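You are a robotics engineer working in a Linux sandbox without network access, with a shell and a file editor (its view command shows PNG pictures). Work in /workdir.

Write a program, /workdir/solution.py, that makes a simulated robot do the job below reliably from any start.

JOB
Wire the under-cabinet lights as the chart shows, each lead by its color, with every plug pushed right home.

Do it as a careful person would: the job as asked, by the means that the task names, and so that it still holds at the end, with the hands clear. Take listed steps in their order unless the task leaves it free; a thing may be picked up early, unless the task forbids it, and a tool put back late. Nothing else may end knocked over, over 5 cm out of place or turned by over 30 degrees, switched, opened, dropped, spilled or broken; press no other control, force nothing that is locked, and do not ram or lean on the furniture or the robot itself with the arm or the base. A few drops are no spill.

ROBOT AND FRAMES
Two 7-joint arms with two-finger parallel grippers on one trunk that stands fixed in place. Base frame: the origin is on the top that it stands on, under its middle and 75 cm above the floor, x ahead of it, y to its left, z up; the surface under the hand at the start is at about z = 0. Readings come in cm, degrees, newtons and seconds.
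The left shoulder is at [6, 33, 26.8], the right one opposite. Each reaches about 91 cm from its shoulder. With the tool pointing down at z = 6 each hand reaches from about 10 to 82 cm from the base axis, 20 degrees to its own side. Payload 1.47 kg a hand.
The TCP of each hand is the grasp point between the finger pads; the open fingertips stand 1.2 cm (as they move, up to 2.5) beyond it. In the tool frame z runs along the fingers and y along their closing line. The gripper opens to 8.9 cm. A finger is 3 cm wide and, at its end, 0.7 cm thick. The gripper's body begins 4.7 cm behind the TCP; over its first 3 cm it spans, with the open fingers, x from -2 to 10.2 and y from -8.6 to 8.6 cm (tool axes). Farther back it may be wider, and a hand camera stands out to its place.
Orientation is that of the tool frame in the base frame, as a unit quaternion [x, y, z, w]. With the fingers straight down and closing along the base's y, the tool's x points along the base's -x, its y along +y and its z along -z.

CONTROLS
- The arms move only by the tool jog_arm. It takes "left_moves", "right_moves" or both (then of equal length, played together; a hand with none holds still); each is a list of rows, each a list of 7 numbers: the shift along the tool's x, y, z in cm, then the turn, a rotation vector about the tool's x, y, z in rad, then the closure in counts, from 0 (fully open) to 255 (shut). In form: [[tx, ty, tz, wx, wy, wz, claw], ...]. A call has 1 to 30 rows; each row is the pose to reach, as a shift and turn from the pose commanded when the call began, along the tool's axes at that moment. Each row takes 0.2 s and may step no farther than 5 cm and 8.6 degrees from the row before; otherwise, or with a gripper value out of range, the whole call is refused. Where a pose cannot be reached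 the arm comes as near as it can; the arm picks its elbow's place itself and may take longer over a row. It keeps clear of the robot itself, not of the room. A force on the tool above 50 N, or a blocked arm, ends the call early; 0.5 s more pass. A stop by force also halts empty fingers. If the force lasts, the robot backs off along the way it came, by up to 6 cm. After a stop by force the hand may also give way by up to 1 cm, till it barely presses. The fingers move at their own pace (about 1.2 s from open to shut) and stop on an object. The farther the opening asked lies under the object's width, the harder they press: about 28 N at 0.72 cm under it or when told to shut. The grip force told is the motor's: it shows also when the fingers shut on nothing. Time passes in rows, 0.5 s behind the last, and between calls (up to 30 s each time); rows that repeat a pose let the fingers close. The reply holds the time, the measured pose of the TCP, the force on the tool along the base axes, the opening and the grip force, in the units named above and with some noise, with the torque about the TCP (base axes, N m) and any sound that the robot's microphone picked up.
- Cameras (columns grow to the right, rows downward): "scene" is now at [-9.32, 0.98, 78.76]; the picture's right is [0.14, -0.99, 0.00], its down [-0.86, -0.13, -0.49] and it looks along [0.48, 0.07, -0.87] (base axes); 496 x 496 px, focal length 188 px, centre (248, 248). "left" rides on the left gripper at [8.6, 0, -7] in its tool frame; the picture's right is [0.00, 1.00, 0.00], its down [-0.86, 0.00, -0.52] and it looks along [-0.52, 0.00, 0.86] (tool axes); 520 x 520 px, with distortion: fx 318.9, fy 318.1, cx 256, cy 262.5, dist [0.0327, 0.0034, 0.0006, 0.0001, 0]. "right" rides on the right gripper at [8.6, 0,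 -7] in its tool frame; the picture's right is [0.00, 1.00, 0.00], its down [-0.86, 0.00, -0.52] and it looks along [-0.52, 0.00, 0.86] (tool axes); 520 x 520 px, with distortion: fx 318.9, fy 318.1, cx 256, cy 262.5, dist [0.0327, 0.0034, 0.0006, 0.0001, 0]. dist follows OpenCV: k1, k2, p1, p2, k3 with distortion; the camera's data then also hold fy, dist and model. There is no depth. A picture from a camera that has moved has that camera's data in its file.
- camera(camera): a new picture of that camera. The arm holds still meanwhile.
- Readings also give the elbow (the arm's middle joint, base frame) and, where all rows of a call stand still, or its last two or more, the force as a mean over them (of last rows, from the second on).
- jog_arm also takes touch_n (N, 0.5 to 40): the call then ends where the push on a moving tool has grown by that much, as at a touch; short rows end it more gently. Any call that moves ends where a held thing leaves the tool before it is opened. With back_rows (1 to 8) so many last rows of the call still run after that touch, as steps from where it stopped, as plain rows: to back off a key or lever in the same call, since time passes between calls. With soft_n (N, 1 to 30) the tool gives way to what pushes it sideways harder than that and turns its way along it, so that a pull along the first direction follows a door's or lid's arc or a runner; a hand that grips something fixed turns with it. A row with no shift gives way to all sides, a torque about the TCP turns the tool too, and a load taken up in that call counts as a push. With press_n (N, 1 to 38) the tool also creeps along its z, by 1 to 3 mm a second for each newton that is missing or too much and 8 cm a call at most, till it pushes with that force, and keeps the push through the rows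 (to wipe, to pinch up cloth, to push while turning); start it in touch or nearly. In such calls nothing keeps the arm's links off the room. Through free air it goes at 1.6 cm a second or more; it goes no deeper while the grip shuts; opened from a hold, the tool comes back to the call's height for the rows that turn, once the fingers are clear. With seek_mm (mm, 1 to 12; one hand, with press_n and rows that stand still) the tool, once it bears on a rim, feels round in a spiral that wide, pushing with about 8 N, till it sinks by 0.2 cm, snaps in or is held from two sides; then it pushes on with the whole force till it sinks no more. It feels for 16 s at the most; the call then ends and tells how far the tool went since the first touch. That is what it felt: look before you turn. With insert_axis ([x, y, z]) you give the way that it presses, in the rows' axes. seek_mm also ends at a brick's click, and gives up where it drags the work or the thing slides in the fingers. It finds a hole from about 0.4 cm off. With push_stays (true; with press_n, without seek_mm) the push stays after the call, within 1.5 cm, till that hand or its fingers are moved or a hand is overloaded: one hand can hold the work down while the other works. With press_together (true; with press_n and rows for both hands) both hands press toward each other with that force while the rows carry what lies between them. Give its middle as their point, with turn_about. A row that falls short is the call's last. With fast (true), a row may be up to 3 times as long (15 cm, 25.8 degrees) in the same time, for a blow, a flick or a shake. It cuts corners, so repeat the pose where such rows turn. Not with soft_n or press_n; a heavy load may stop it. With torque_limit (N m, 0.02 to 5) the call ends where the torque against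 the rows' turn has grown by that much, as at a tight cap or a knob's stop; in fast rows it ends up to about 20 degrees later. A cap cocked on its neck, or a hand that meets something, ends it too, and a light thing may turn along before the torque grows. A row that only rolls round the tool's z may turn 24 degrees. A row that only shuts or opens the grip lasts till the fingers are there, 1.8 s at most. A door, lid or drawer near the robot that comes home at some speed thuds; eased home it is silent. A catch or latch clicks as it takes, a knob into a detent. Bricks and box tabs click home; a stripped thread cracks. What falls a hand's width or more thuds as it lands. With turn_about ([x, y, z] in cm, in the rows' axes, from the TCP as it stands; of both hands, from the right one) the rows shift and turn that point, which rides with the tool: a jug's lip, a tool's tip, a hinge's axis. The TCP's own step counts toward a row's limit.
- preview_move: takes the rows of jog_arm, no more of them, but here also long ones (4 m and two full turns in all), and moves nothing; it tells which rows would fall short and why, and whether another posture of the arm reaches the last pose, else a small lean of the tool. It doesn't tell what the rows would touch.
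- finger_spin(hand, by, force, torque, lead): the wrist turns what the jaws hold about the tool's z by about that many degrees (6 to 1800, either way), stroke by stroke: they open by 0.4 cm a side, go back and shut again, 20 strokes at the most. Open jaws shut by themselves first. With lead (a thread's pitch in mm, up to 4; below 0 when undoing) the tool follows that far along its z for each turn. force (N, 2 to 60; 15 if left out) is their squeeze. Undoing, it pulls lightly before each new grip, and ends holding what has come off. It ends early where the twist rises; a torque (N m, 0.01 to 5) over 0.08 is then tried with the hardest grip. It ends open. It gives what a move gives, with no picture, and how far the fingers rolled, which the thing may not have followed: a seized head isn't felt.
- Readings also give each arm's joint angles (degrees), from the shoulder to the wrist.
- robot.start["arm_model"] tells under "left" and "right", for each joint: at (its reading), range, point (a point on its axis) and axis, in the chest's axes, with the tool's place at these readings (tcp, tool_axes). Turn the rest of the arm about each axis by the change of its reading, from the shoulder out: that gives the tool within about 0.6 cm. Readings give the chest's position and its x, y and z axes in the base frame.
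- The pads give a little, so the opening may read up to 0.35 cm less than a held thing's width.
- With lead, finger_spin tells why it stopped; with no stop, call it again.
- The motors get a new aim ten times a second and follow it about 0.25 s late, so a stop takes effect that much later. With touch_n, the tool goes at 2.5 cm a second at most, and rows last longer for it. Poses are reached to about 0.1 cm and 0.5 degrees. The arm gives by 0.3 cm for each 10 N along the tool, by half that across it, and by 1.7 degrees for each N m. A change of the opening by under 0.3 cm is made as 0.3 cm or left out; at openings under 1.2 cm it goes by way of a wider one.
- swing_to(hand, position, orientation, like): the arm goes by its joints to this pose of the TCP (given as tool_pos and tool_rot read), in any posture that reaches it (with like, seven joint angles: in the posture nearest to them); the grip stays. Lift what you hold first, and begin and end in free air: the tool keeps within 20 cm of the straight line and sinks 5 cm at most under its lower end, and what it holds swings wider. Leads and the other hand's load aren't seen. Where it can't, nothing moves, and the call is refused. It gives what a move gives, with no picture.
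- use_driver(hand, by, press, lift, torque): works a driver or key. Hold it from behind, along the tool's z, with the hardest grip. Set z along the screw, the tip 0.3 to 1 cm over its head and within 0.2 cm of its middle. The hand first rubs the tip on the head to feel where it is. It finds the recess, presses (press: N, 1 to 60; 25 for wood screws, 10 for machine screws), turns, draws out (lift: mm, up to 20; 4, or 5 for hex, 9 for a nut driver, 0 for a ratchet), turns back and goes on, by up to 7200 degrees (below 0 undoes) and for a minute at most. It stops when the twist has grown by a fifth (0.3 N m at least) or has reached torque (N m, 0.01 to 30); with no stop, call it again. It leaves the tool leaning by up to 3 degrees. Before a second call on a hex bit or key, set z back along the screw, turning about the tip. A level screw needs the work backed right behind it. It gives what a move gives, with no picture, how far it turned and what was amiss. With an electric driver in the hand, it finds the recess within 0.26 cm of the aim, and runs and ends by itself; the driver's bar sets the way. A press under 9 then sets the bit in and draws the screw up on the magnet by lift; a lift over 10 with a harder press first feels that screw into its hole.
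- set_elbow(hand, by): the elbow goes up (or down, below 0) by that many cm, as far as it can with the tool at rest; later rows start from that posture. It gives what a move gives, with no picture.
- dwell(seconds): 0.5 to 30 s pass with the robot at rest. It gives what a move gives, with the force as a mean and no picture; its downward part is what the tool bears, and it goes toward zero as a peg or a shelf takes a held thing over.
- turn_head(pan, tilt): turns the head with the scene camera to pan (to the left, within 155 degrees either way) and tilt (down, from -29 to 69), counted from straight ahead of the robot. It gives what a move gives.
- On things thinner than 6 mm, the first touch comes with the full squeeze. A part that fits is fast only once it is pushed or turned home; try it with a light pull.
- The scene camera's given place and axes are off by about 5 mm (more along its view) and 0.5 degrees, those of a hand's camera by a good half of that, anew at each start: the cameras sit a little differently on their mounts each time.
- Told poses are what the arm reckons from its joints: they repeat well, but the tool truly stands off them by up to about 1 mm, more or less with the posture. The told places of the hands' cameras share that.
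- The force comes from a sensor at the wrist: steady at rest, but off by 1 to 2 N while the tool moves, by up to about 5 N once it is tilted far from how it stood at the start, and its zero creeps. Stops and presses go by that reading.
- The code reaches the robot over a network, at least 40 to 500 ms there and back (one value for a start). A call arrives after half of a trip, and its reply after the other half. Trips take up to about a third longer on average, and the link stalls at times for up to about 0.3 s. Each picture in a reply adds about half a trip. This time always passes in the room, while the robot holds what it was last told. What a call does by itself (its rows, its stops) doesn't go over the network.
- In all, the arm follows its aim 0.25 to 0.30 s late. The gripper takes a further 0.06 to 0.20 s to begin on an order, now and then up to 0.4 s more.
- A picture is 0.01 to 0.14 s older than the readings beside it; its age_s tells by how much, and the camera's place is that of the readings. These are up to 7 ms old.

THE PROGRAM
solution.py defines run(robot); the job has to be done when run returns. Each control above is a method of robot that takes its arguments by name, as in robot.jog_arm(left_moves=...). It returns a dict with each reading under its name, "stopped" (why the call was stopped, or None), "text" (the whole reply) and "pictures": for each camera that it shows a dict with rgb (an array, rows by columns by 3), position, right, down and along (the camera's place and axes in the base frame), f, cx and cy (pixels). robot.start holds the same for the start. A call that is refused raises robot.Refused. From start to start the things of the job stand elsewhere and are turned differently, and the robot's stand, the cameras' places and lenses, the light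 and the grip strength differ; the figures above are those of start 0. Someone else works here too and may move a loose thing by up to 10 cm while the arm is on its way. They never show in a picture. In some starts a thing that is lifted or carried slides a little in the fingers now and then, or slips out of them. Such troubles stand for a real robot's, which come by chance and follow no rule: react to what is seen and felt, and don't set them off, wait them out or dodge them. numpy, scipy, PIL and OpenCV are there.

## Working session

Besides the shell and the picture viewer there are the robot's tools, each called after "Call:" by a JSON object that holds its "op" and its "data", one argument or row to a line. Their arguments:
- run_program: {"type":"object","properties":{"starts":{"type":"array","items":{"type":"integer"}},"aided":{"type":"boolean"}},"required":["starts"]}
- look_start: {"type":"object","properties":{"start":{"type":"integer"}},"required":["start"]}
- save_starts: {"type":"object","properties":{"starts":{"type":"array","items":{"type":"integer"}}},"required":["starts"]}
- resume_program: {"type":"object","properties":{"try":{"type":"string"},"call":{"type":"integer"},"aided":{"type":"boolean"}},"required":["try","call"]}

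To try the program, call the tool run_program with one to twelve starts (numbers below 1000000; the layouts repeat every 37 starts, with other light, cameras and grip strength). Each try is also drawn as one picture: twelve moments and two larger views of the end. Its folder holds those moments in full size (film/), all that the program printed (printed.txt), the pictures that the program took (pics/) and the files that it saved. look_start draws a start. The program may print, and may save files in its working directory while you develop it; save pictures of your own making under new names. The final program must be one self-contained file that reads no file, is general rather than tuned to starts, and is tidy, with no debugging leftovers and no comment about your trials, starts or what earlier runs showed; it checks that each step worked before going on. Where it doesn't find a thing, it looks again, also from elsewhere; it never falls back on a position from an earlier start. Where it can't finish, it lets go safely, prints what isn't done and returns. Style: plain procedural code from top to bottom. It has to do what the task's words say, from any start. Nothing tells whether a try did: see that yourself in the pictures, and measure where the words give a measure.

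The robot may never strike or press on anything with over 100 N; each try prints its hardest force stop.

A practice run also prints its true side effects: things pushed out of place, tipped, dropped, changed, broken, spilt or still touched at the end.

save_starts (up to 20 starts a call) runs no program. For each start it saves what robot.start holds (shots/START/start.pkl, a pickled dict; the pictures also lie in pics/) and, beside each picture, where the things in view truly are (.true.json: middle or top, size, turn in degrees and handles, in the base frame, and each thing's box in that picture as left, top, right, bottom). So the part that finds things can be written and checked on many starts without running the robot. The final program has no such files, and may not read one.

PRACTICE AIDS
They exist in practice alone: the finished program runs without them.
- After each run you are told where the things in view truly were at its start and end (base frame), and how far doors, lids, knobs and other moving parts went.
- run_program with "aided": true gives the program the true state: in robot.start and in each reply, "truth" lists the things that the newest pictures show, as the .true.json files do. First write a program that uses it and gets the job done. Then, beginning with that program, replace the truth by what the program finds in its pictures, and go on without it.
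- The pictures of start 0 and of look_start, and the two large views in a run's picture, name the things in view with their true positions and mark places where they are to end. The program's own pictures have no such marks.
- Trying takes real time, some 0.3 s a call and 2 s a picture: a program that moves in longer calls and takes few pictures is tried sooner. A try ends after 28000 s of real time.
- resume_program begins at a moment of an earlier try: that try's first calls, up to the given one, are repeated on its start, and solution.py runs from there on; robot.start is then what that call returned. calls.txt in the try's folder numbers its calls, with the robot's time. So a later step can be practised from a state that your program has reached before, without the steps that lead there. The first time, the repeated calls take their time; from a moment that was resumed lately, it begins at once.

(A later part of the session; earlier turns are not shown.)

View /workdir/dev/m1.png

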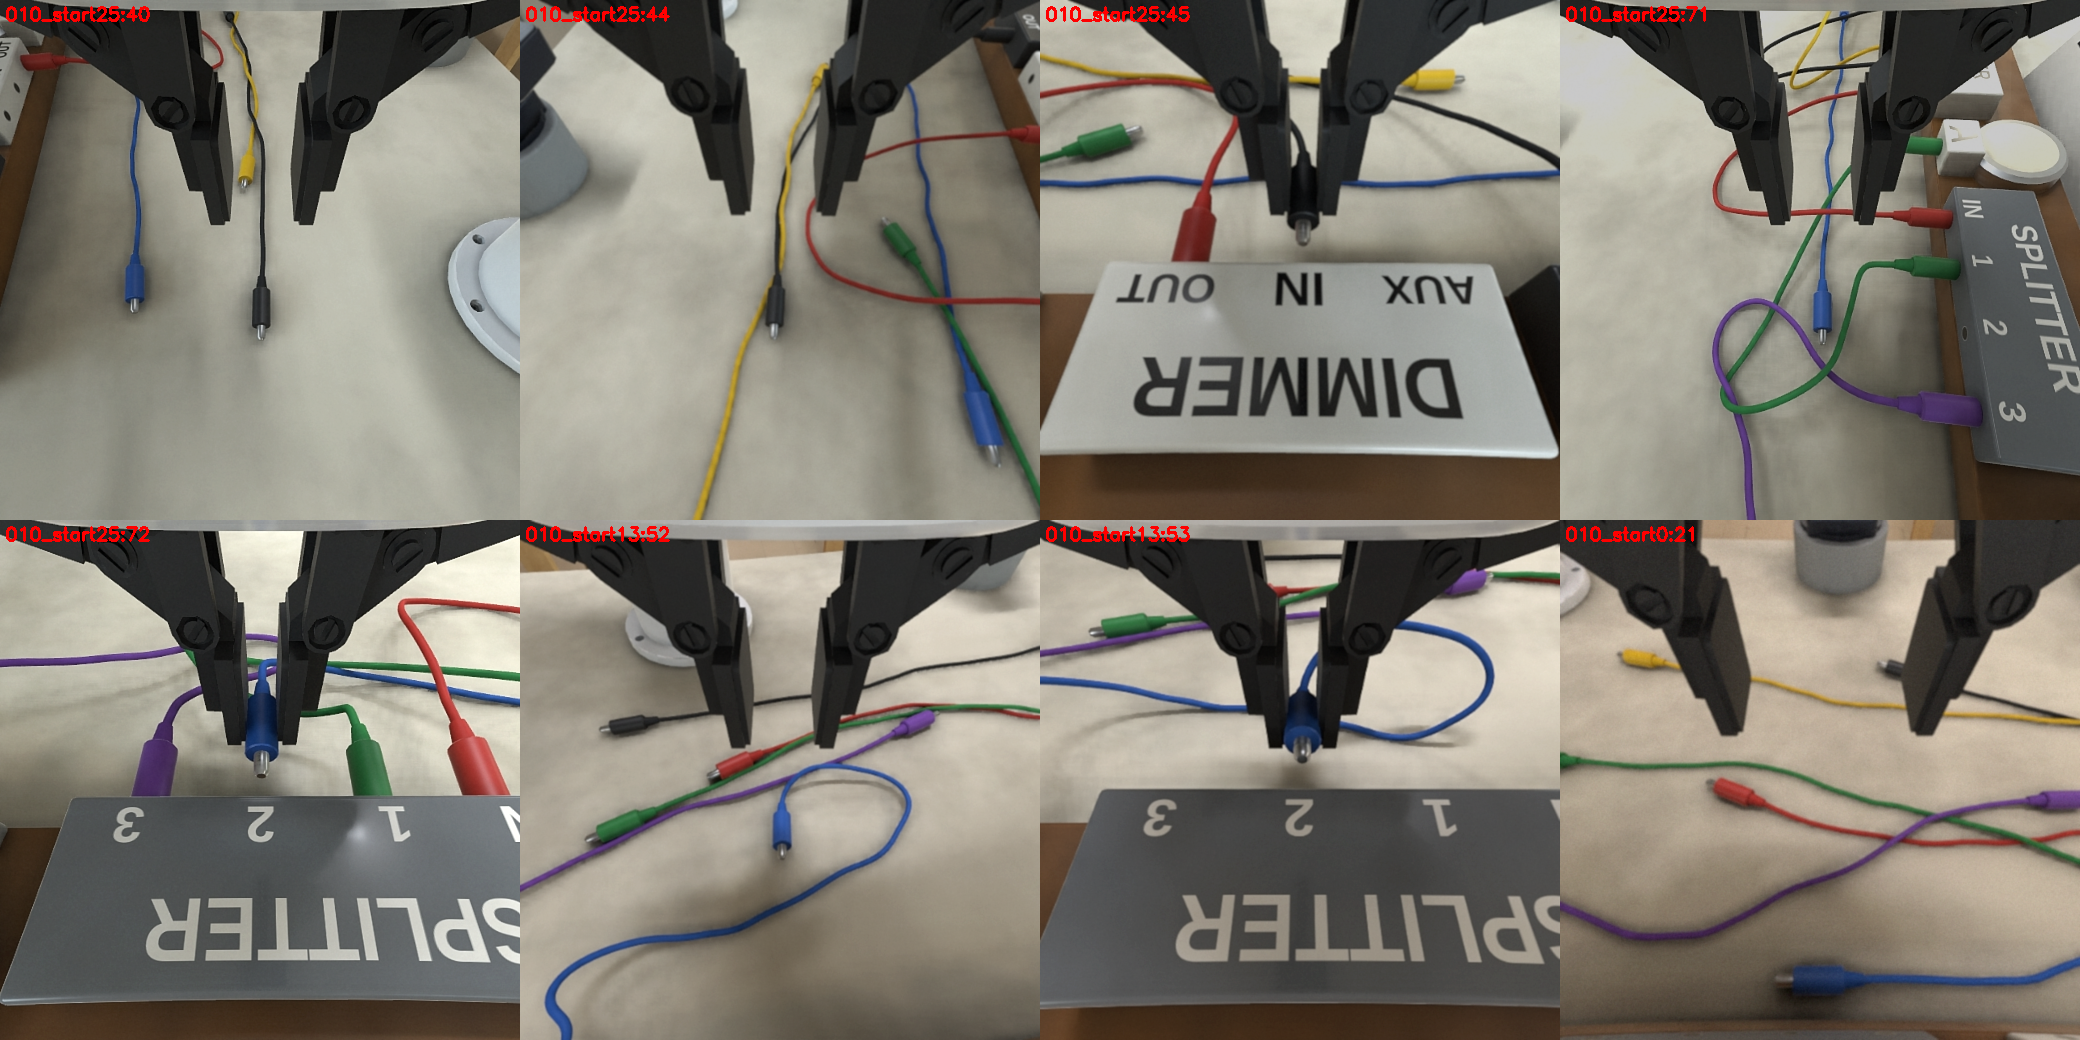

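```bash
cd /workdir && ls && wc -l src/*.py dev/*.py && cat src/10_head.py src/20_motion.py
```

```text
dev
pics
runs
shots
solution.py
src
start0
  104 src/10_head.py
  118 src/20_motion.py
   38 src/30_rail.py
   53 src/35_ports.py
   39 src/40_colors.py
  102 src/50_table.py
  155 src/60_plan.py
  113 src/70_act.py
   55 src/80_main.py
   42 dev/ba.py
   30 dev/base.py
   40 dev/coarse.py
   23 dev/collect.py
   64 dev/debug.py
   17 dev/geo.py
   35 dev/kin.py
   18 dev/lib.py
   25 dev/m3.py
    9 dev/mont.py
   10 dev/mp.py
    9 dev/pp.py
   15 dev/seq.py
   10 dev/st.py
   13 dev/t_cal.py
   16 dev/t_ch.py
   21 dev/t_col.py
   19 dev/t_map.py
   14 dev/t_plug.py
   28 dev/top.py
 1235 total
"""Wire the under-cabinet lights as the chart shows.

Lengths are in cm and angles in degrees. The rail frame has s along the rail (to the right,
seen from the front), t into the rail and z up, from the foot of the middle of its front.
A tool pose is (position, (yaw, pitch, roll)): with all angles zero the fingers point down,
close along the base's y, and the hand camera stands on the side of the base's +x.
A plug is held pointing along the yaw, so its tip is under the camera.
"""
import cv2
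import numpy as np
from scipy.optimize import least_squares, minimize
from scipy.spatial.transform import Rotation

# The rail: its ports from left to right, and its devices (from s, to s, depth, grey level).
PORT_S = np.array([-32.4, -23.4, -16.2, -12.4, -8.6, -1.4, 5.5, 9.2, 13.0, 16.7, 23.6, 31.9])
PORT_NAMES = ["sensor OUT", "driver OUT", "dimmer AUX", "dimmer IN", "dimmer OUT", "light A",
              "splitter IN", "splitter 1", "splitter 2", "splitter 3", "light B", "light C"]
DEVICES = [(-34.8, -30.1, 5.0, 222), (-28.7, -20.0, 5.0, 56), (-18.2, -6.6, 5.0, 222), (-3.2, 0.4, 2.6, 222),
           (3.7, 18.6, 5.0, 113), (21.8, 25.4, 2.6, 222), (30.1, 33.7, 2.6, 222)]
RAIL_HALF, RAIL_DEPTH, BOARD_TOP, DEVICE_TOP, PORT_Z = 36.5, 9.0, 3.0, 5.4, 4.2

# The leads: their colors, how these show against white, and a plug's measures from its middle.
COLORS = ["red", "yellow", "green", "blue", "purple", "black"]
TONES = np.array([[0.89, 0.35, 0.36], [1.09, 0.94, 0.32], [0.31, 0.67, 0.44], [0.30, 0.49, 0.96], [0.56, 0.38, 0.85]])
PLUG_RADIUS, PLUG_HALF, PLUG_SHOULDER, PLUG_BACK, CORD_LENGTH = 0.6, 2.3, 1.35, -1.25, 38.0

# The hands: openings, heights of the TCP, and how far behind its middle a plug is gripped.
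SIDE = {"left": 1, "right": -1}
OPEN, WIDE, NARROW, SHUT = 8.9, 5.8, 2.3, 0.0
ON_TABLE, OVER_CORDS, HOVER, HIGH = 2.62, 2.95, 10.5, 30.0
GRIP_BACK = 0.45
UP = np.array([0.0, 0.0, 1.0])


# ---------------------------------------------------------------- geometry

def heading(yaw):
    return np.stack([np.cos(np.radians(yaw)), np.sin(np.radians(yaw)), np.zeros(np.shape(yaw))], -1)


def bearing(vector):
    return np.degrees(np.arctan2(vector[..., 1], vector[..., 0]))


def span(vector):
    """The level length of a vector."""
    return np.hypot(vector[..., 0], vector[..., 1])


def wrap(angle):
    return (angle + 180.0) % 360.0 - 180.0


def at_height(position, z):
    return np.array([position[0], position[1], z])


def patch(position, yaw, ahead, aside, cell=0.1):
    """A level grid of points around a position, over (from, to) along the yaw and across it."""
    u, v = np.meshgrid(*[np.linspace(a, b, round((b - a) / cell) + 1) for a, b in (ahead, aside)])
    return position + u[..., None] * heading(yaw) + v[..., None] * heading(yaw + 90)


def tool_axes(angles):
    yaw, pitch, roll = angles
    return Rotation.from_euler("ZYX", [yaw, -pitch, roll], degrees=True).as_matrix() @ np.diag([1.0, -1.0, -1.0])


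def rail_axes(rail):
    return np.array([heading(rail["yaw"] - 90), heading(rail["yaw"]), UP])


def from_rail(rail, s, t, z=0.0):
    return rail["origin"] + np.stack(np.broadcast_arrays(s, t, z), -1) @ rail_axes(rail)


def to_rail(rail, points):
    return np.moveaxis((points - rail["origin"]) @ rail_axes(rail).T, -1, 0)


def project(picture, points):
    """Pixel places of points in the base frame."""
    rays = np.asarray(points, float) - picture["position"]
    depth = np.maximum(rays @ picture["along"], 1e-3)
    x = np.clip(rays @ picture["right"] / depth, -3, 3)
    y = np.clip(rays @ picture["down"] / depth, -3, 3)
    k1, k2, p1, p2, k3 = picture.get("dist", np.zeros(5))
    r2 = x * x + y * y
    gain = 1 + r2 * (k1 + r2 * (k2 + r2 * k3))
    u = x * gain + 2 * p1 * x * y + p2 * (r2 + 2 * x * x)
    v = y * gain + 2 * p2 * x * y + p1 * (r2 + 2 * y * y)
    return np.stack([picture["f"] * u + picture["cx"], picture.get("fy", picture["f"]) * v + picture["cy"]], -1)


def sample(picture, image, points):
    """The values of an image at a grid of points in the base frame; zero outside the picture."""
    return cv2.remap(image, project(picture, points).astype(np.float32), None, cv2.INTER_LINEAR)


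def remount(picture, error):
    """The picture with its camera shifted and turned by an error of the mount."""
    axes = np.stack([picture["right"], picture["down"], picture["along"]], 1)
    right, down, along = (axes @ Rotation.from_rotvec(error[3:]).as_matrix()).T
    return dict(picture, position=picture["position"] + axes @ error[:3], right=right, down=down, along=along)


# ---------------------------------------------------------------- moving

def shoulder(hand):
    return np.array([6.0, 33.0 * SIDE[hand], 0.0])


def wrist_turn(hand, position, yaw):
    """About how far the last joint stands from the middle of its range in such a pose."""
    return wrap(yaw - bearing(position - shoulder(hand)))


def measured(job, hand):
    """The tool's pose as it reads, with the yaw counted round as the last joint is."""
    reading = job["reading"]
    position = np.array(reading[hand + "_tool_pos"], float)
    axes = Rotation.from_quat(reading[hand + "_tool_rot"]).as_matrix() @ np.diag([1.0, -1.0, -1.0])
    yaw, pitch, roll = Rotation.from_matrix(axes).as_euler("ZYX", degrees=True)
    rough = bearing(position - shoulder(hand)) + SIDE[hand] * reading[hand + "_joint angles"][6]
    return position, np.array([rough + wrap(yaw - rough), -pitch, roll])


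def row(start, pose, opening):
    axes = tool_axes(start[1])
    turn = Rotation.from_matrix(axes.T @ tool_axes(pose[1])).as_rotvec()
    claw = {OPEN: 0, SHUT: 255}.get(opening, 250 - 27.9 * opening)
    return [float(x) for x in (*(axes.T @ (pose[0] - start[0])), *turn, claw)]


def between(hand, start, goal, share):
    """A pose on the straight way, bent round the shoulder where it would pass close under it."""
    position = start[0] + share * (goal[0] - start[0])
    outward = (position - shoulder(hand)) * [1, 1, 0]
    least = min(span(start[0] - shoulder(hand)), span(goal[0] - shoulder(hand)), 32.0)
    return position + outward * max(least / span(outward) - 1, 0), start[1] + share * (goal[1] - start[1])


def jog(job, goals, step=3.8, hold=0, **options):
    """Take one hand or both to their poses. Tells whether they got there unhindered."""
    starts = {hand: job["aim"][hand] for hand in goals}
    goals = {hand: (np.array(position, float), np.array([yaw, pitch, roll], float))
             for hand, (position, (yaw, pitch, roll)) in goals.items()}
    for hand, (position, angles) in goals.items():
        angles[0] = bearing(position - shoulder(hand)) + wrist_turn(hand, position, angles[0])
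    count = max(max(np.linalg.norm(goals[h][0] - starts[h][0]) / step,
                    np.abs(goals[h][1] - starts[h][1]).sum() / 8.3, 1) for h in goals)
    shares = np.linspace(0, 1, int(np.ceil(count)) + 1)[1:]
    for part in np.array_split(shares, int(np.ceil(len(shares) / 20))):
        part = [*part, *[1.0] * (hold if part[-1] == 1 else 0)]
        ways = {hand: [between(hand, starts[hand], goals[hand], share) for share in part] for hand in goals}
        moves = {hand + "_moves": [row(job["aim"][hand], pose, job["opening"][hand]) for pose in way]
                 for hand, way in ways.items()}
        job["reading"] = job["robot"].jog_arm(**moves, **options)
        arrived = not job["reading"]["stopped"]
        for hand, way in ways.items():
            position, angles = measured(job, hand)
            arrived &= np.linalg.norm(position - way[-1][0]) < 1.5 and np.abs(wrap(angles - way[-1][1])).max() < 4
        for hand, way in ways.items():
            job["aim"][hand] = way[-1] if arrived and "press_n" not in options else measured(job, hand)
        if not arrived:
            return False
    return True


def move(job, hand, position, angles=None, **options):
    return jog(job, {hand: (position, job["aim"][hand][1] if angles is None else angles)}, **options)


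def rise(job, hand, z, **options):
    """Go straight up to a height, unless the tool is higher already."""
    position = job["aim"][hand][0]
    return position[2] >= z or move(job, hand, at_height(position, z), **options)


def jaws(job, hand, opening):
    """Open or shut the jaws where they are. Tells the width between them."""
    job["opening"][hand] = opening
    move(job, hand, job["aim"][hand][0], hold=2)
    return job["reading"][hand + "_grip_width"]


def straighten(job, hand):
    """Bring the elbow back on top where the arm has wound itself aside. The hand must be high in free air."""
    joints = job["reading"][hand + "_joint angles"]
    position, angles = job["aim"][hand]
    like = [-SIDE[hand] * bearing(position - shoulder(hand)), -20, 0, 120, 0, 80, SIDE[hand] * wrist_turn(hand, position, angles[0])]
    if max(abs(joints[i] - like[i]) for i in (0, 2, 4)) < 30:
        return
    try:
        job["reading"] = job["robot"].swing_to(hand=hand, position=position.tolist(), like=[float(x) for x in like],
                                               orientation=Rotation.from_matrix(tool_axes(angles)).as_quat().tolist())
    except job["robot"].Refused:
        return
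    job["aim"][hand] = measured(job, hand)


def park(job, hand):
    """Take a hand out to its own side, so that the other has the table to itself."""
    return move(job, hand, at_height(shoulder(hand) + 38 * heading(45 * SIDE[hand]), HIGH), (20 * SIDE[hand], 0, 0))


def other(hand):
    return "right" if hand == "left" else "left"


def look(job, hand):
    """A picture of a hand's camera, with the slope below its axis at which the fingers begin."""
    picture = remount(job["robot"].camera(camera=hand)["pictures"][hand], job["mount"][hand])
    return dict(picture, fingers=0.16 if job["opening"][hand] == OPEN else 0.09)


def viewing_pose(target, angles, distance, below):
    """The pose in which the hand camera has the target at that distance, so far below its axis."""
    axes = tool_axes(angles)
    slope = np.radians(31.15 - below)
    sight = axes @ [-np.sin(slope), 0.0, np.cos(slope)]
    return target - distance * sight - axes @ [8.6, 0.0, -7.0], np.array(angles, float)
```

```bash
cd /workdir && cat src/30_rail.py src/35_ports.py src/40_colors.py
```

```text
# ---------------------------------------------------------------- the rail

def rail_features(rgb):
    logs = np.log(cv2.GaussianBlur(rgb.astype(np.float32), (0, 0), 1) + 8)
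    return np.dstack([logs.mean(2), 2 * (logs[..., 0] - logs[..., 2])])


def rail_template(cell):
    s, t = np.meshgrid(np.arange(-40, 40, cell / 2), np.arange(-3, 12, cell / 2))
    image = np.full(s.shape + (3,), (190, 185, 172), np.float32)
    image[(np.abs(s) < RAIL_HALF) & (t > -2.2) & (t < RAIL_DEPTH - 1.5)] = 105, 65, 35
    for first, last, depth, grey in DEVICES:
        if depth < 3:
            image[np.hypot(s - (first + last) / 2, t - 5.2) < 3.2] = 200, 195, 180
        image[(s > first) & (s < last) & (t > -1.2) & (t < depth)] = grey
    return rail_features(cv2.resize(image, None, fx=0.5, fy=0.5, interpolation=cv2.INTER_AREA))


def match_rail(picture, centre, yaws, scope, cell):
    """The best match of the rail's top view near a centre, as (score, rail)."""
    template = rail_template(cell)
    s, t = np.meshgrid(np.arange(-40 - scope, 40 + scope, cell), np.arange(-3 - scope, 12 + scope, cell))
    best = -1.0, None
    for yaw in yaws:
        frame = {"origin": centre, "yaw": yaw}
        view = sample(picture, picture["rgb"], from_rail(frame, s, t, DEVICE_TOP))
        scores = cv2.matchTemplate(rail_features(view), template, cv2.TM_CCOEFF_NORMED)
        _, score, _, (i, j) = cv2.minMaxLoc(scores)
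        if score > best[0]:
            best = score, {"origin": from_rail(frame, i * cell - scope, j * cell - scope), "yaw": yaw}
    return best


def rail_in_scene(picture):
    _, rail = match_rail(picture, np.array([45.0, 0.0, 0.0]), np.arange(-180, 180, 3.0), 36, 0.75)
    return match_rail(picture, rail["origin"], rail["yaw"] + np.arange(-3, 3.1, 0.25), 3, 0.25)



def peak(scores):
    """The highest score and its place as (column, row), to a fraction of a cell."""
    _, best, _, (i, j) = cv2.minMaxLoc(scores[1:-1, 1:-1])
    across, along = scores[j + 1, i:i + 3], scores[j:j + 3, i + 1]
    shifts = [(v[2] - v[0]) / max(4 * v[1] - 2 * v[0] - 2 * v[2], 1e-6) for v in (across, along)]
    return best, np.array([i + 1, j + 1]) + np.clip(shifts, -1, 1)


def find_ports(picture, rail, scope):
    """The ports that show as dark discs within some scope of where they should be, as (number, pixel)."""
    cell = 0.04
    ring = np.hypot(*np.meshgrid(*[np.arange(-20, 21) * cell] * 2))
    template = cv2.GaussianBlur((ring > 0.33).astype(np.float32), (0, 0), 2)
    offsets = np.arange(-20 - int(scope / cell), 21 + int(scope / cell)) * cell
    grey = np.log(picture["rgb"].astype(np.float32).mean(2) + 8)
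    found = []
    for port, s in enumerate(PORT_S):
        pixel = project(picture, from_rail(rail, s, 0.0, PORT_Z))
        if pixel.min() < 25 or (pixel > np.array(grey.shape[::-1]) - 25).any():
            continue
        view = sample(picture, grey, from_rail(rail, s + offsets[None, :], 0.0, PORT_Z + offsets[:, None]))
        score, place = peak(cv2.matchTemplate(view, template, cv2.TM_CCOEFF_NORMED))
        ds, dz = offsets[20] + place * cell
        if score > 0.72:
            found.append((port, project(picture, from_rail(rail, s + ds, 0.0, PORT_Z + dz))))
    return found


def fit_rail(views, rail):
    """The rail's place and the errors of the camera mounts that best explain the ports in the views.

    Also tells, for each hand, how many sightings of a port agree with the fit.
    """
    def unpack(x):
        return ({"origin": rail["origin"] + [x[0], x[1], 0.0], "yaw": rail["yaw"] + x[2]},
                {"left": x[3:9], "right": x[9:15]})

    def misses(x):
        place, mounts = unpack(x)
        return np.array([project(remount(picture, mounts[hand]), from_rail(place, PORT_S[port], 0.0, PORT_Z)) - pixel
                         for hand, picture, port, pixel in sightings]).reshape(-1, 2)

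    x = np.zeros(15)
    spread = np.array([3, 3, 3] + [0.3, 0.3, 0.3, 0.006, 0.006, 0.006] * 2)
    for scope in (1.3, 0.4):
        place, mounts = unpack(x)
        sightings = [(hand, picture, port, pixel) for hand, picture in views
                     for port, pixel in find_ports(remount(picture, mounts[hand]), place, scope)]
        x = least_squares(lambda x: np.r_[misses(x).ravel(), 0.4 * x / spread], x, loss="soft_l1", x_scale=spread).x
    agreed = [sighting[0] for sighting, miss in zip(sightings, misses(x)) if np.hypot(*miss) < 1.5]
    return (*unpack(x), {hand: agreed.count(hand) for hand in SIDE})


# ---------------------------------------------------------------- colors

def color_maps(rgb):
    """For each pixel, how much it shows of each lead color, from 0 to 1."""
    rgb = cv2.GaussianBlur(rgb.astype(np.float32), (0, 0), 0.6)
    grey = rgb.mean(2)
    tones = rgb / np.median(rgb[grey >= np.median(grey)], axis=0)
    grey = tones.mean(2)
    chroma = (tones - grey[..., None]) / (grey[..., None] + 0.05)
    known = (TONES - TONES.mean(1, keepdims=True)) / (TONES.mean(1, keepdims=True) + 0.05)
    strengths = np.linalg.norm(known, axis=1)
    along = chroma @ (known.T / strengths)
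    strength = np.linalg.norm(chroma, axis=2, keepdims=True)
    fitting = (along >= along.max(2, keepdims=True)) & (along > 0.9 * strength)
    maps = fitting * np.clip((along / strengths - 0.25) / 0.4, 0, 1)
    ground = cv2.morphologyEx(grey, cv2.MORPH_CLOSE, np.ones((41, 41)))
    black = np.clip((0.6 - grey / (ground + 0.01)) / 0.18, 0, 1) * np.clip((0.3 - strength[..., 0]) / 0.1, 0, 1)
    return np.dstack([maps, black]).astype(np.float32)


def read_chart(picture, rail):
    """The color that the chart draws at each port, or None where that is not plain to see.

    The card leans behind the rail, with a row of colored stubs that are spaced like the ports.
    """
    maps = cv2.GaussianBlur(color_maps(picture["rgb"]), (0, 0), 1)
    along = 0.57 * np.r_[PORT_S, (PORT_S[1:] + PORT_S[:-1]) / 2]
    s, t = [grid.reshape(-1, 1) for grid in np.meshgrid(np.arange(-14, 14, 0.15), np.arange(16, 30, 0.25))]
    best, stubs = 0.0, None
    for turn in np.radians(np.arange(-15, 15.1, 1.5)):
        shown = sample(picture, maps, from_rail(rail, s + along * np.cos(turn), t + along * np.sin(turn), 16.1))
        scores = shown[:, :12].max(2).sum(1) - shown[:, 12:].max(2).sum(1)
        if scores.max() > best:
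            best, stubs = scores.max(), shown[scores.argmax(), :12]
    if best < 9 or stubs.max(1).min() < 0.5 or (np.bincount(stubs.argmax(1), minlength=6) != 2).any():
        return None
    return [int(color) for color in stubs.argmax(1)]
```

```bash
cd /workdir && cat src/50_table.py src/60_plan.py
```

```text
# ---------------------------------------------------------------- the leads on the table

def in_rail(rail, points, margin):
    s, t, _ = to_rail(rail, points)
    return (np.abs(s) < RAIL_HALF + margin) & (t > -margin) & (t < RAIL_DEPTH + margin)


def in_seated_plugs(job, points, margin):
    """Whether points lie under or over a plug that sticks in the rail."""
    s, t, _ = to_rail(job["rail"], points)
    inside = np.zeros(s.shape, bool)
    for port in job["filled"]:
        inside |= np.abs(s - PORT_S[port]) < PLUG_RADIUS + margin
    return inside & (t < 0) & (t > -PLUG_HALF - PLUG_SHOULDER - margin)


def in_sight(job, picture, points):
    """Whether a hand's picture shows points on the table, clear of the fingers, the rail and the robot."""
    pixels, rays = project(picture, points), picture["position"] - points
    seen = (pixels > 2).all(-1) & (pixels < np.array(picture["rgb"].shape[1::-1]) - 3).all(-1)
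    seen &= rays @ picture["down"] > picture["fingers"] * (rays @ picture["along"])
    for hand in SIDE:
        seen &= span(points - shoulder(hand)) > 8.5
    for z in (PLUG_RADIUS, BOARD_TOP, DEVICE_TOP):
        seen &= ~in_rail(job["rail"], points + rays * (z - points[..., 2:]) / rays[..., 2:], 0.1)
    return seen & ~in_seated_plugs(job, points + rays * (PORT_Z - points[..., 2:]) / rays[..., 2:], 0.25)


def map_table(job, pictures, lengthwise, crosswise, cell):
    """The colors on the table over (from, to) in s and in t, each spot from the nearest camera that sees it."""
    points = from_rail(job["rail"], *np.meshgrid(np.arange(*lengthwise, cell), np.arange(*crosswise, cell)), PLUG_RADIUS)
    maps = np.zeros(points.shape[:2] + (len(COLORS),), np.float32)
    nearest = np.full(points.shape[:2], np.inf)
    for picture in pictures:
        distance = span(points - picture["position"])
        better = in_sight(job, picture, points) & (distance < nearest)
        maps[better] = sample(picture, color_maps(picture["rgb"]), points)[better]
        nearest[better] = distance[better]
    return {"rail": job["rail"], "corner": (lengthwise[0], crosswise[0]), "cell": cell, "points": points,
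            "maps": np.ascontiguousarray(np.moveaxis(maps, 2, 0))}


def lookup(table, image, points):
    """The values of a map of the table at a grid of points."""
    s, t, _ = to_rail(table["rail"], points)
    places = (np.stack([s, t], -1) - table["corner"]) / table["cell"]
    return cv2.remap(image, places.astype(np.float32), None, cv2.INTER_LINEAR)


def plug_outline():
    """A plug's colored parts from above, on the grid that plug_likeness takes."""
    u, v, _ = np.moveaxis(patch(np.zeros(3), 0.0, (-3.0, 2.3), (-1.1, 1.1)), -1, 0)
    radius = np.interp(u, [-3.0, -PLUG_HALF, PLUG_BACK - 0.05, PLUG_BACK + 0.05, PLUG_SHOULDER - 0.05, PLUG_SHOULDER + 0.05],
                       [0.2, 0.28, 0.45, PLUG_RADIUS, PLUG_RADIUS, -0.1])
    return np.clip((radius - np.abs(v)) / 0.1 + 0.5, 0, 1)


def plug_likeness(table, color, outline, x, y, yaw):
    shown = lookup(table, table["maps"][color], patch(np.array([x, y, PLUG_RADIUS]), yaw, (-3.0, 2.3), (-1.1, 1.1)))
    return 2 * (shown * outline).sum() / (shown.sum() + outline.sum())


def find_plugs(table, color):
    """The plugs of a color that lie on the table, the plainest first."""
    outline, plugs = plug_outline(), []
    thick = cv2.GaussianBlur(table["maps"][color], (0, 0), 0.5 / table["cell"])
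    for _ in range(6):
        if thick.max() < 0.55:
            break
        middle = table["points"][np.unravel_index(thick.argmax(), thick.shape)]
        thick[span(table["points"] - middle) < 1.6] = 0
        yaw = max(range(0, 360, 12), key=lambda yaw: plug_likeness(table, color, outline, *middle[:2], yaw))
        fits = [minimize(lambda x: -plug_likeness(table, color, outline, *x), first, method="Nelder-Mead",
                         options={"initial_simplex": first + np.eye(4, 3) * [0.3, 0.3, 8], "xatol": 0.03, "fatol": 0.001})
                for first in (np.r_[middle[:2], yaw], np.r_[middle[:2], yaw + 180])]
        fit = min(fits, key=lambda fit: fit.fun)
        if -fit.fun > 0.72:
            plugs.append({"color": color, "position": at_height(fit.x, PLUG_RADIUS), "yaw": wrap(fit.x[2]), "score": -fit.fun})
    plugs.sort(key=lambda plug: -plug["score"])
    return [plug for i, plug in enumerate(plugs) if all(span(plug["position"] - p["position"]) > 1.1 for p in plugs[:i])]


def foreign(table, color, points):
    """The area of the other colors at a grid of points 0.1 cm apart."""
    return 0.01 * sum(lookup(table, image, points).sum() for k, image in enumerate(table["maps"]) if k != color)


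def trace_cord(table, plug):
    """Points of a plug's cord, 1 cm apart from its neck on, each with the cord's direction there."""
    point, yaw = plug["position"] - PLUG_HALF * heading(plug["yaw"]), plug["yaw"] + 180
    turns, trace = np.arange(-36, 37, 3), []
    for _ in range(22):
        rays = point + np.arange(0.3, 2.2, 0.1)[None, :, None] * heading(yaw + turns)[:, None, :]
        scores = lookup(table, table["maps"][plug["color"]], rays).mean(1) - 0.002 * np.abs(turns)
        if scores.max() < 0.2:
            break
        yaw += turns[scores.argmax()]
        point = point + heading(yaw)
        trace.append((point, yaw))
    return trace


# ---------------------------------------------------------------- choosing the next step

def reaches(hand, position, yaw):
    """Whether a hand can stand upright at such places, clear of both arms' feet."""
    radius = span(position - shoulder(hand))
    good = (radius > 25) & (radius < 70) & (np.abs(wrist_turn(hand, position, yaw)) < 160)
    for foot in (shoulder("left"), shoulder("right"), np.zeros(3)):
        good &= (span(position - foot) > 18) & (span(position + 9 * heading(yaw) - foot) > 16)
    return good


def port_place(job, port, back=0.0):
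    """The middle of a plug that is so far short of home in a port."""
    return from_rail(job["rail"], PORT_S[port], -PLUG_SHOULDER - back, PORT_Z)


def serves(job, hand, port):
    return reaches(hand, port_place(job, port), job["rail"]["yaw"])


def has_room(job, plugs, position, yaw, opening):
    """Whether the fingers can come down there past the rail, the plugs in it and the plugs on the table."""
    half = opening / 2
    if in_rail(job["rail"], patch(position, yaw, (-1.55, 1.55), (-half - 2.6, half + 2.6), 0.3), 0.15).any():
        return False
    if in_seated_plugs(job, patch(position, yaw, (-1.55, 1.55), (-half - 2.2, half + 2.2), 0.3), 0.5).any():
        return False
    for plug in plugs:
        axis = plug["position"] + np.linspace(-1.8, 1.8, 7)[:, None] * heading(plug["yaw"]) - position
        ahead, aside = np.abs(axis @ heading(yaw)), np.abs(axis @ heading(yaw + 90))
        if ((ahead < 2.25) & (aside < half + 1.9)).any():
            return False
    return True


def side_grip(job, table, plugs, plug):
    """The grip on a plug's flanks, or None where something is in the way or lies across it."""
    position, yaw, color = plug["position"] - GRIP_BACK * heading(plug["yaw"]), plug["yaw"], plug["color"]
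    if not has_room(job, [p for p in plugs if p is not plug], position, yaw, NARROW):
        return None
    if foreign(table, color, patch(plug["position"], yaw, (-2.0, 1.1), (-0.3, 0.3))) > 0.1:
        return None
    cords = sum(lookup(table, image, patch(position, yaw, (-1.6, 1.6), aside)).sum()
                for image in table["maps"] for aside in ((-2.2, -0.8), (0.8, 2.2)))
    return {"kind": "side", "plug": plug, "position": position, "yaw": yaw, "opening": NARROW, "slack": 0.0,
            "height": OVER_CORDS if 0.01 * cords > 0.15 else ON_TABLE, "widths": (1.05, 1.4)}


def end_grip(job, plugs, plug):
    """The grip on both ends of a plug that lies along the rail, or None."""
    s, t, _ = to_rail(job["rail"], plug["position"])
    position, yaw = from_rail(job["rail"], s, min(t, -1.8), PLUG_RADIUS), job["rail"]["yaw"]
    if abs(np.sin(np.radians(plug["yaw"] - yaw))) < 0.8:
        return None
    if not has_room(job, [p for p in plugs if p is not plug], position, yaw, WIDE):
        return None
    return {"kind": "ends", "plug": plug, "position": position, "yaw": yaw, "opening": WIDE, "slack": 0.0,
            "height": ON_TABLE, "widths": (0.9, 5.2)}


def cord_grips(job, table, plugs, plug):
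    """Grips on a plug's cord, wherever that lies by itself."""
    grips = []
    for length, (position, yaw) in enumerate(trace_cord(table, plug), 1):
        crowded = foreign(table, plug["color"], patch(position, yaw, (-1.8, 1.8), (-1.9, 1.9))) > 0.15
        if length >= 3 and not crowded and has_room(job, plugs, position, yaw, NARROW):
            grips += [{"kind": "cord", "plug": plug, "position": position, "yaw": yaw + turn, "opening": NARROW,
                       "slack": length + PLUG_HALF, "height": ON_TABLE, "widths": (-1.0, 0.7)} for turn in (0, 180)]
    return grips


def better_place(job, table, plugs, hand, grip):
    """Where to take a grip so that its plug comes to lie in the open, as (cost, place)."""
    plug, rail = grip["plug"], job["rail"]
    places = from_rail(rail, *np.meshgrid(np.arange(-44.0, 44.0), np.arange(-30.0, -6.0)), PLUG_RADIUS)
    behind = plug["position"] - places
    yaws = bearing(behind) if grip["slack"] else np.full(places.shape[:2], plug["yaw"])
    spots = places + np.minimum(grip["slack"], span(behind))[..., None] * heading(yaws)
    rest = sum(image for color, image in enumerate(table["maps"]) if color != plug["color"])
    cost = 0.03 * span(behind) + 12 * lookup(table, cv2.blur(rest, (55, 55)), spots)
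    cost += 0.4 * np.clip(to_rail(rail, spots)[1] + 10, 0, None) + 0.6 * np.clip(5 - span(spots - plug["position"]), 0, None)
    for neighbour in plugs:
        if neighbour is not plug:
            cost += 0.6 * np.clip(6.5 - span(spots - neighbour["position"]), 0, None)
    usable = np.zeros(cost.shape, bool)
    for port in job["ports"][plug["color"]]:
        if port in job["filled"]:
            cost[span(places - port_place(job, port)) > CORD_LENGTH - grip["slack"] - 2] = np.inf
            continue
        for taker in SIDE:
            if serves(job, taker, port):
                usable |= np.all([reaches(taker, spots + shift, yaws) for shift in 2 * heading(np.arange(0, 360, 90))], 0)
    cost[~usable] += 4
    cost[~reaches(hand, places, grip["yaw"])] = np.inf
    return cost.min(), places[np.unravel_index(cost.argmin(), cost.shape)]


def plugging_steps(job, plugs, grip):
    """The ways to put a plug into a port straight from where it lies, each with its cost."""
    plug, rail = grip["plug"], job["rail"]
    mates = [p for p in plugs if p["color"] == plug["color"] and p is not plug]
    ports = [port for port in job["ports"][plug["color"]] if port not in job["filled"]]
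    steps = []
    for hand in SIDE:
        for port in ports:
            if not reaches(hand, grip["position"], grip["yaw"]) or not serves(job, hand, port):
                continue
            place = port_place(job, port)
            turn = wrist_turn(hand, place, rail["yaw"]) - wrist_turn(hand, grip["position"], grip["yaw"])
            cost = 0.003 * abs(turn) + 0.01 * span(place - shoulder(hand)) + 0.5 * (grip["height"] == OVER_CORDS)
            if len(ports) == 2:
                cost += 4
                for mate in mates:
                    trailing = mate["position"] - place
                    landing = place + trailing * min(1.0, (CORD_LENGTH + 2) / span(trailing))
                    cost += 0.15 * max(to_rail(rail, landing)[1] + 9, 0) + 0.03 * abs(span(trailing) - CORD_LENGTH)
            steps.append(dict(grip, hand=hand, port=port, cost=cost))
    return steps


def shifting_steps(job, table, plugs, plug, grips):
    """The ways to bring a plug out into the open, each with its cost."""
    steps = []
    for hand in SIDE:
        for grip in [g for g in grips if reaches(hand, g["position"], g["yaw"])][:8]:
            cost, place = better_place(job, table, plugs, hand, grip)
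            cost += 0.1 * grip["slack"] + 0.003 * abs(wrist_turn(hand, grip["position"], grip["yaw"]))
            steps.append(dict(grip, hand=hand, place=place, cost=cost + 0.01 * span(grip["position"] - shoulder(hand))))
    return [step for step in steps if np.isfinite(step["cost"])]


def setbacks(job, step):
    """How often much the same step has been tried before."""
    return sum(tried["kind"] == step["kind"] and tried["hand"] == step["hand"]
               and tried["plug"]["color"] == step["plug"]["color"] and ("port" in tried) == ("port" in step)
               and span(tried["position"] - step["position"]) < 2.0 for tried in job["tried"])


def choose_step(job, table, plugs):
    """First clear the strip under the ports, then finish a lead that is begun, then begin another."""
    steps = []
    for plug in plugs:
        side = side_grip(job, table, plugs, plug)
        direct = [step for step in (plugging_steps(job, plugs, side) if side else []) if setbacks(job, step) < 2]
        cornered = not side and in_rail(job["rail"], plug["position"], 5.0)
        begun = any(port in job["filled"] for port in job["ports"][plug["color"]])
        steps += direct
        if not direct:
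            grips = [side] if side else [end_grip(job, plugs, plug)] if cornered else []
            grips = [grip for grip in grips if grip] + cord_grips(job, table, plugs, plug)
            steps += [dict(step, cost=step["cost"] + (-4 if cornered else 0 if begun else 8))
                      for step in shifting_steps(job, table, plugs, plug, grips)]
    return min(steps, key=lambda step: step["cost"] + 3 * setbacks(job, step), default=None)
```

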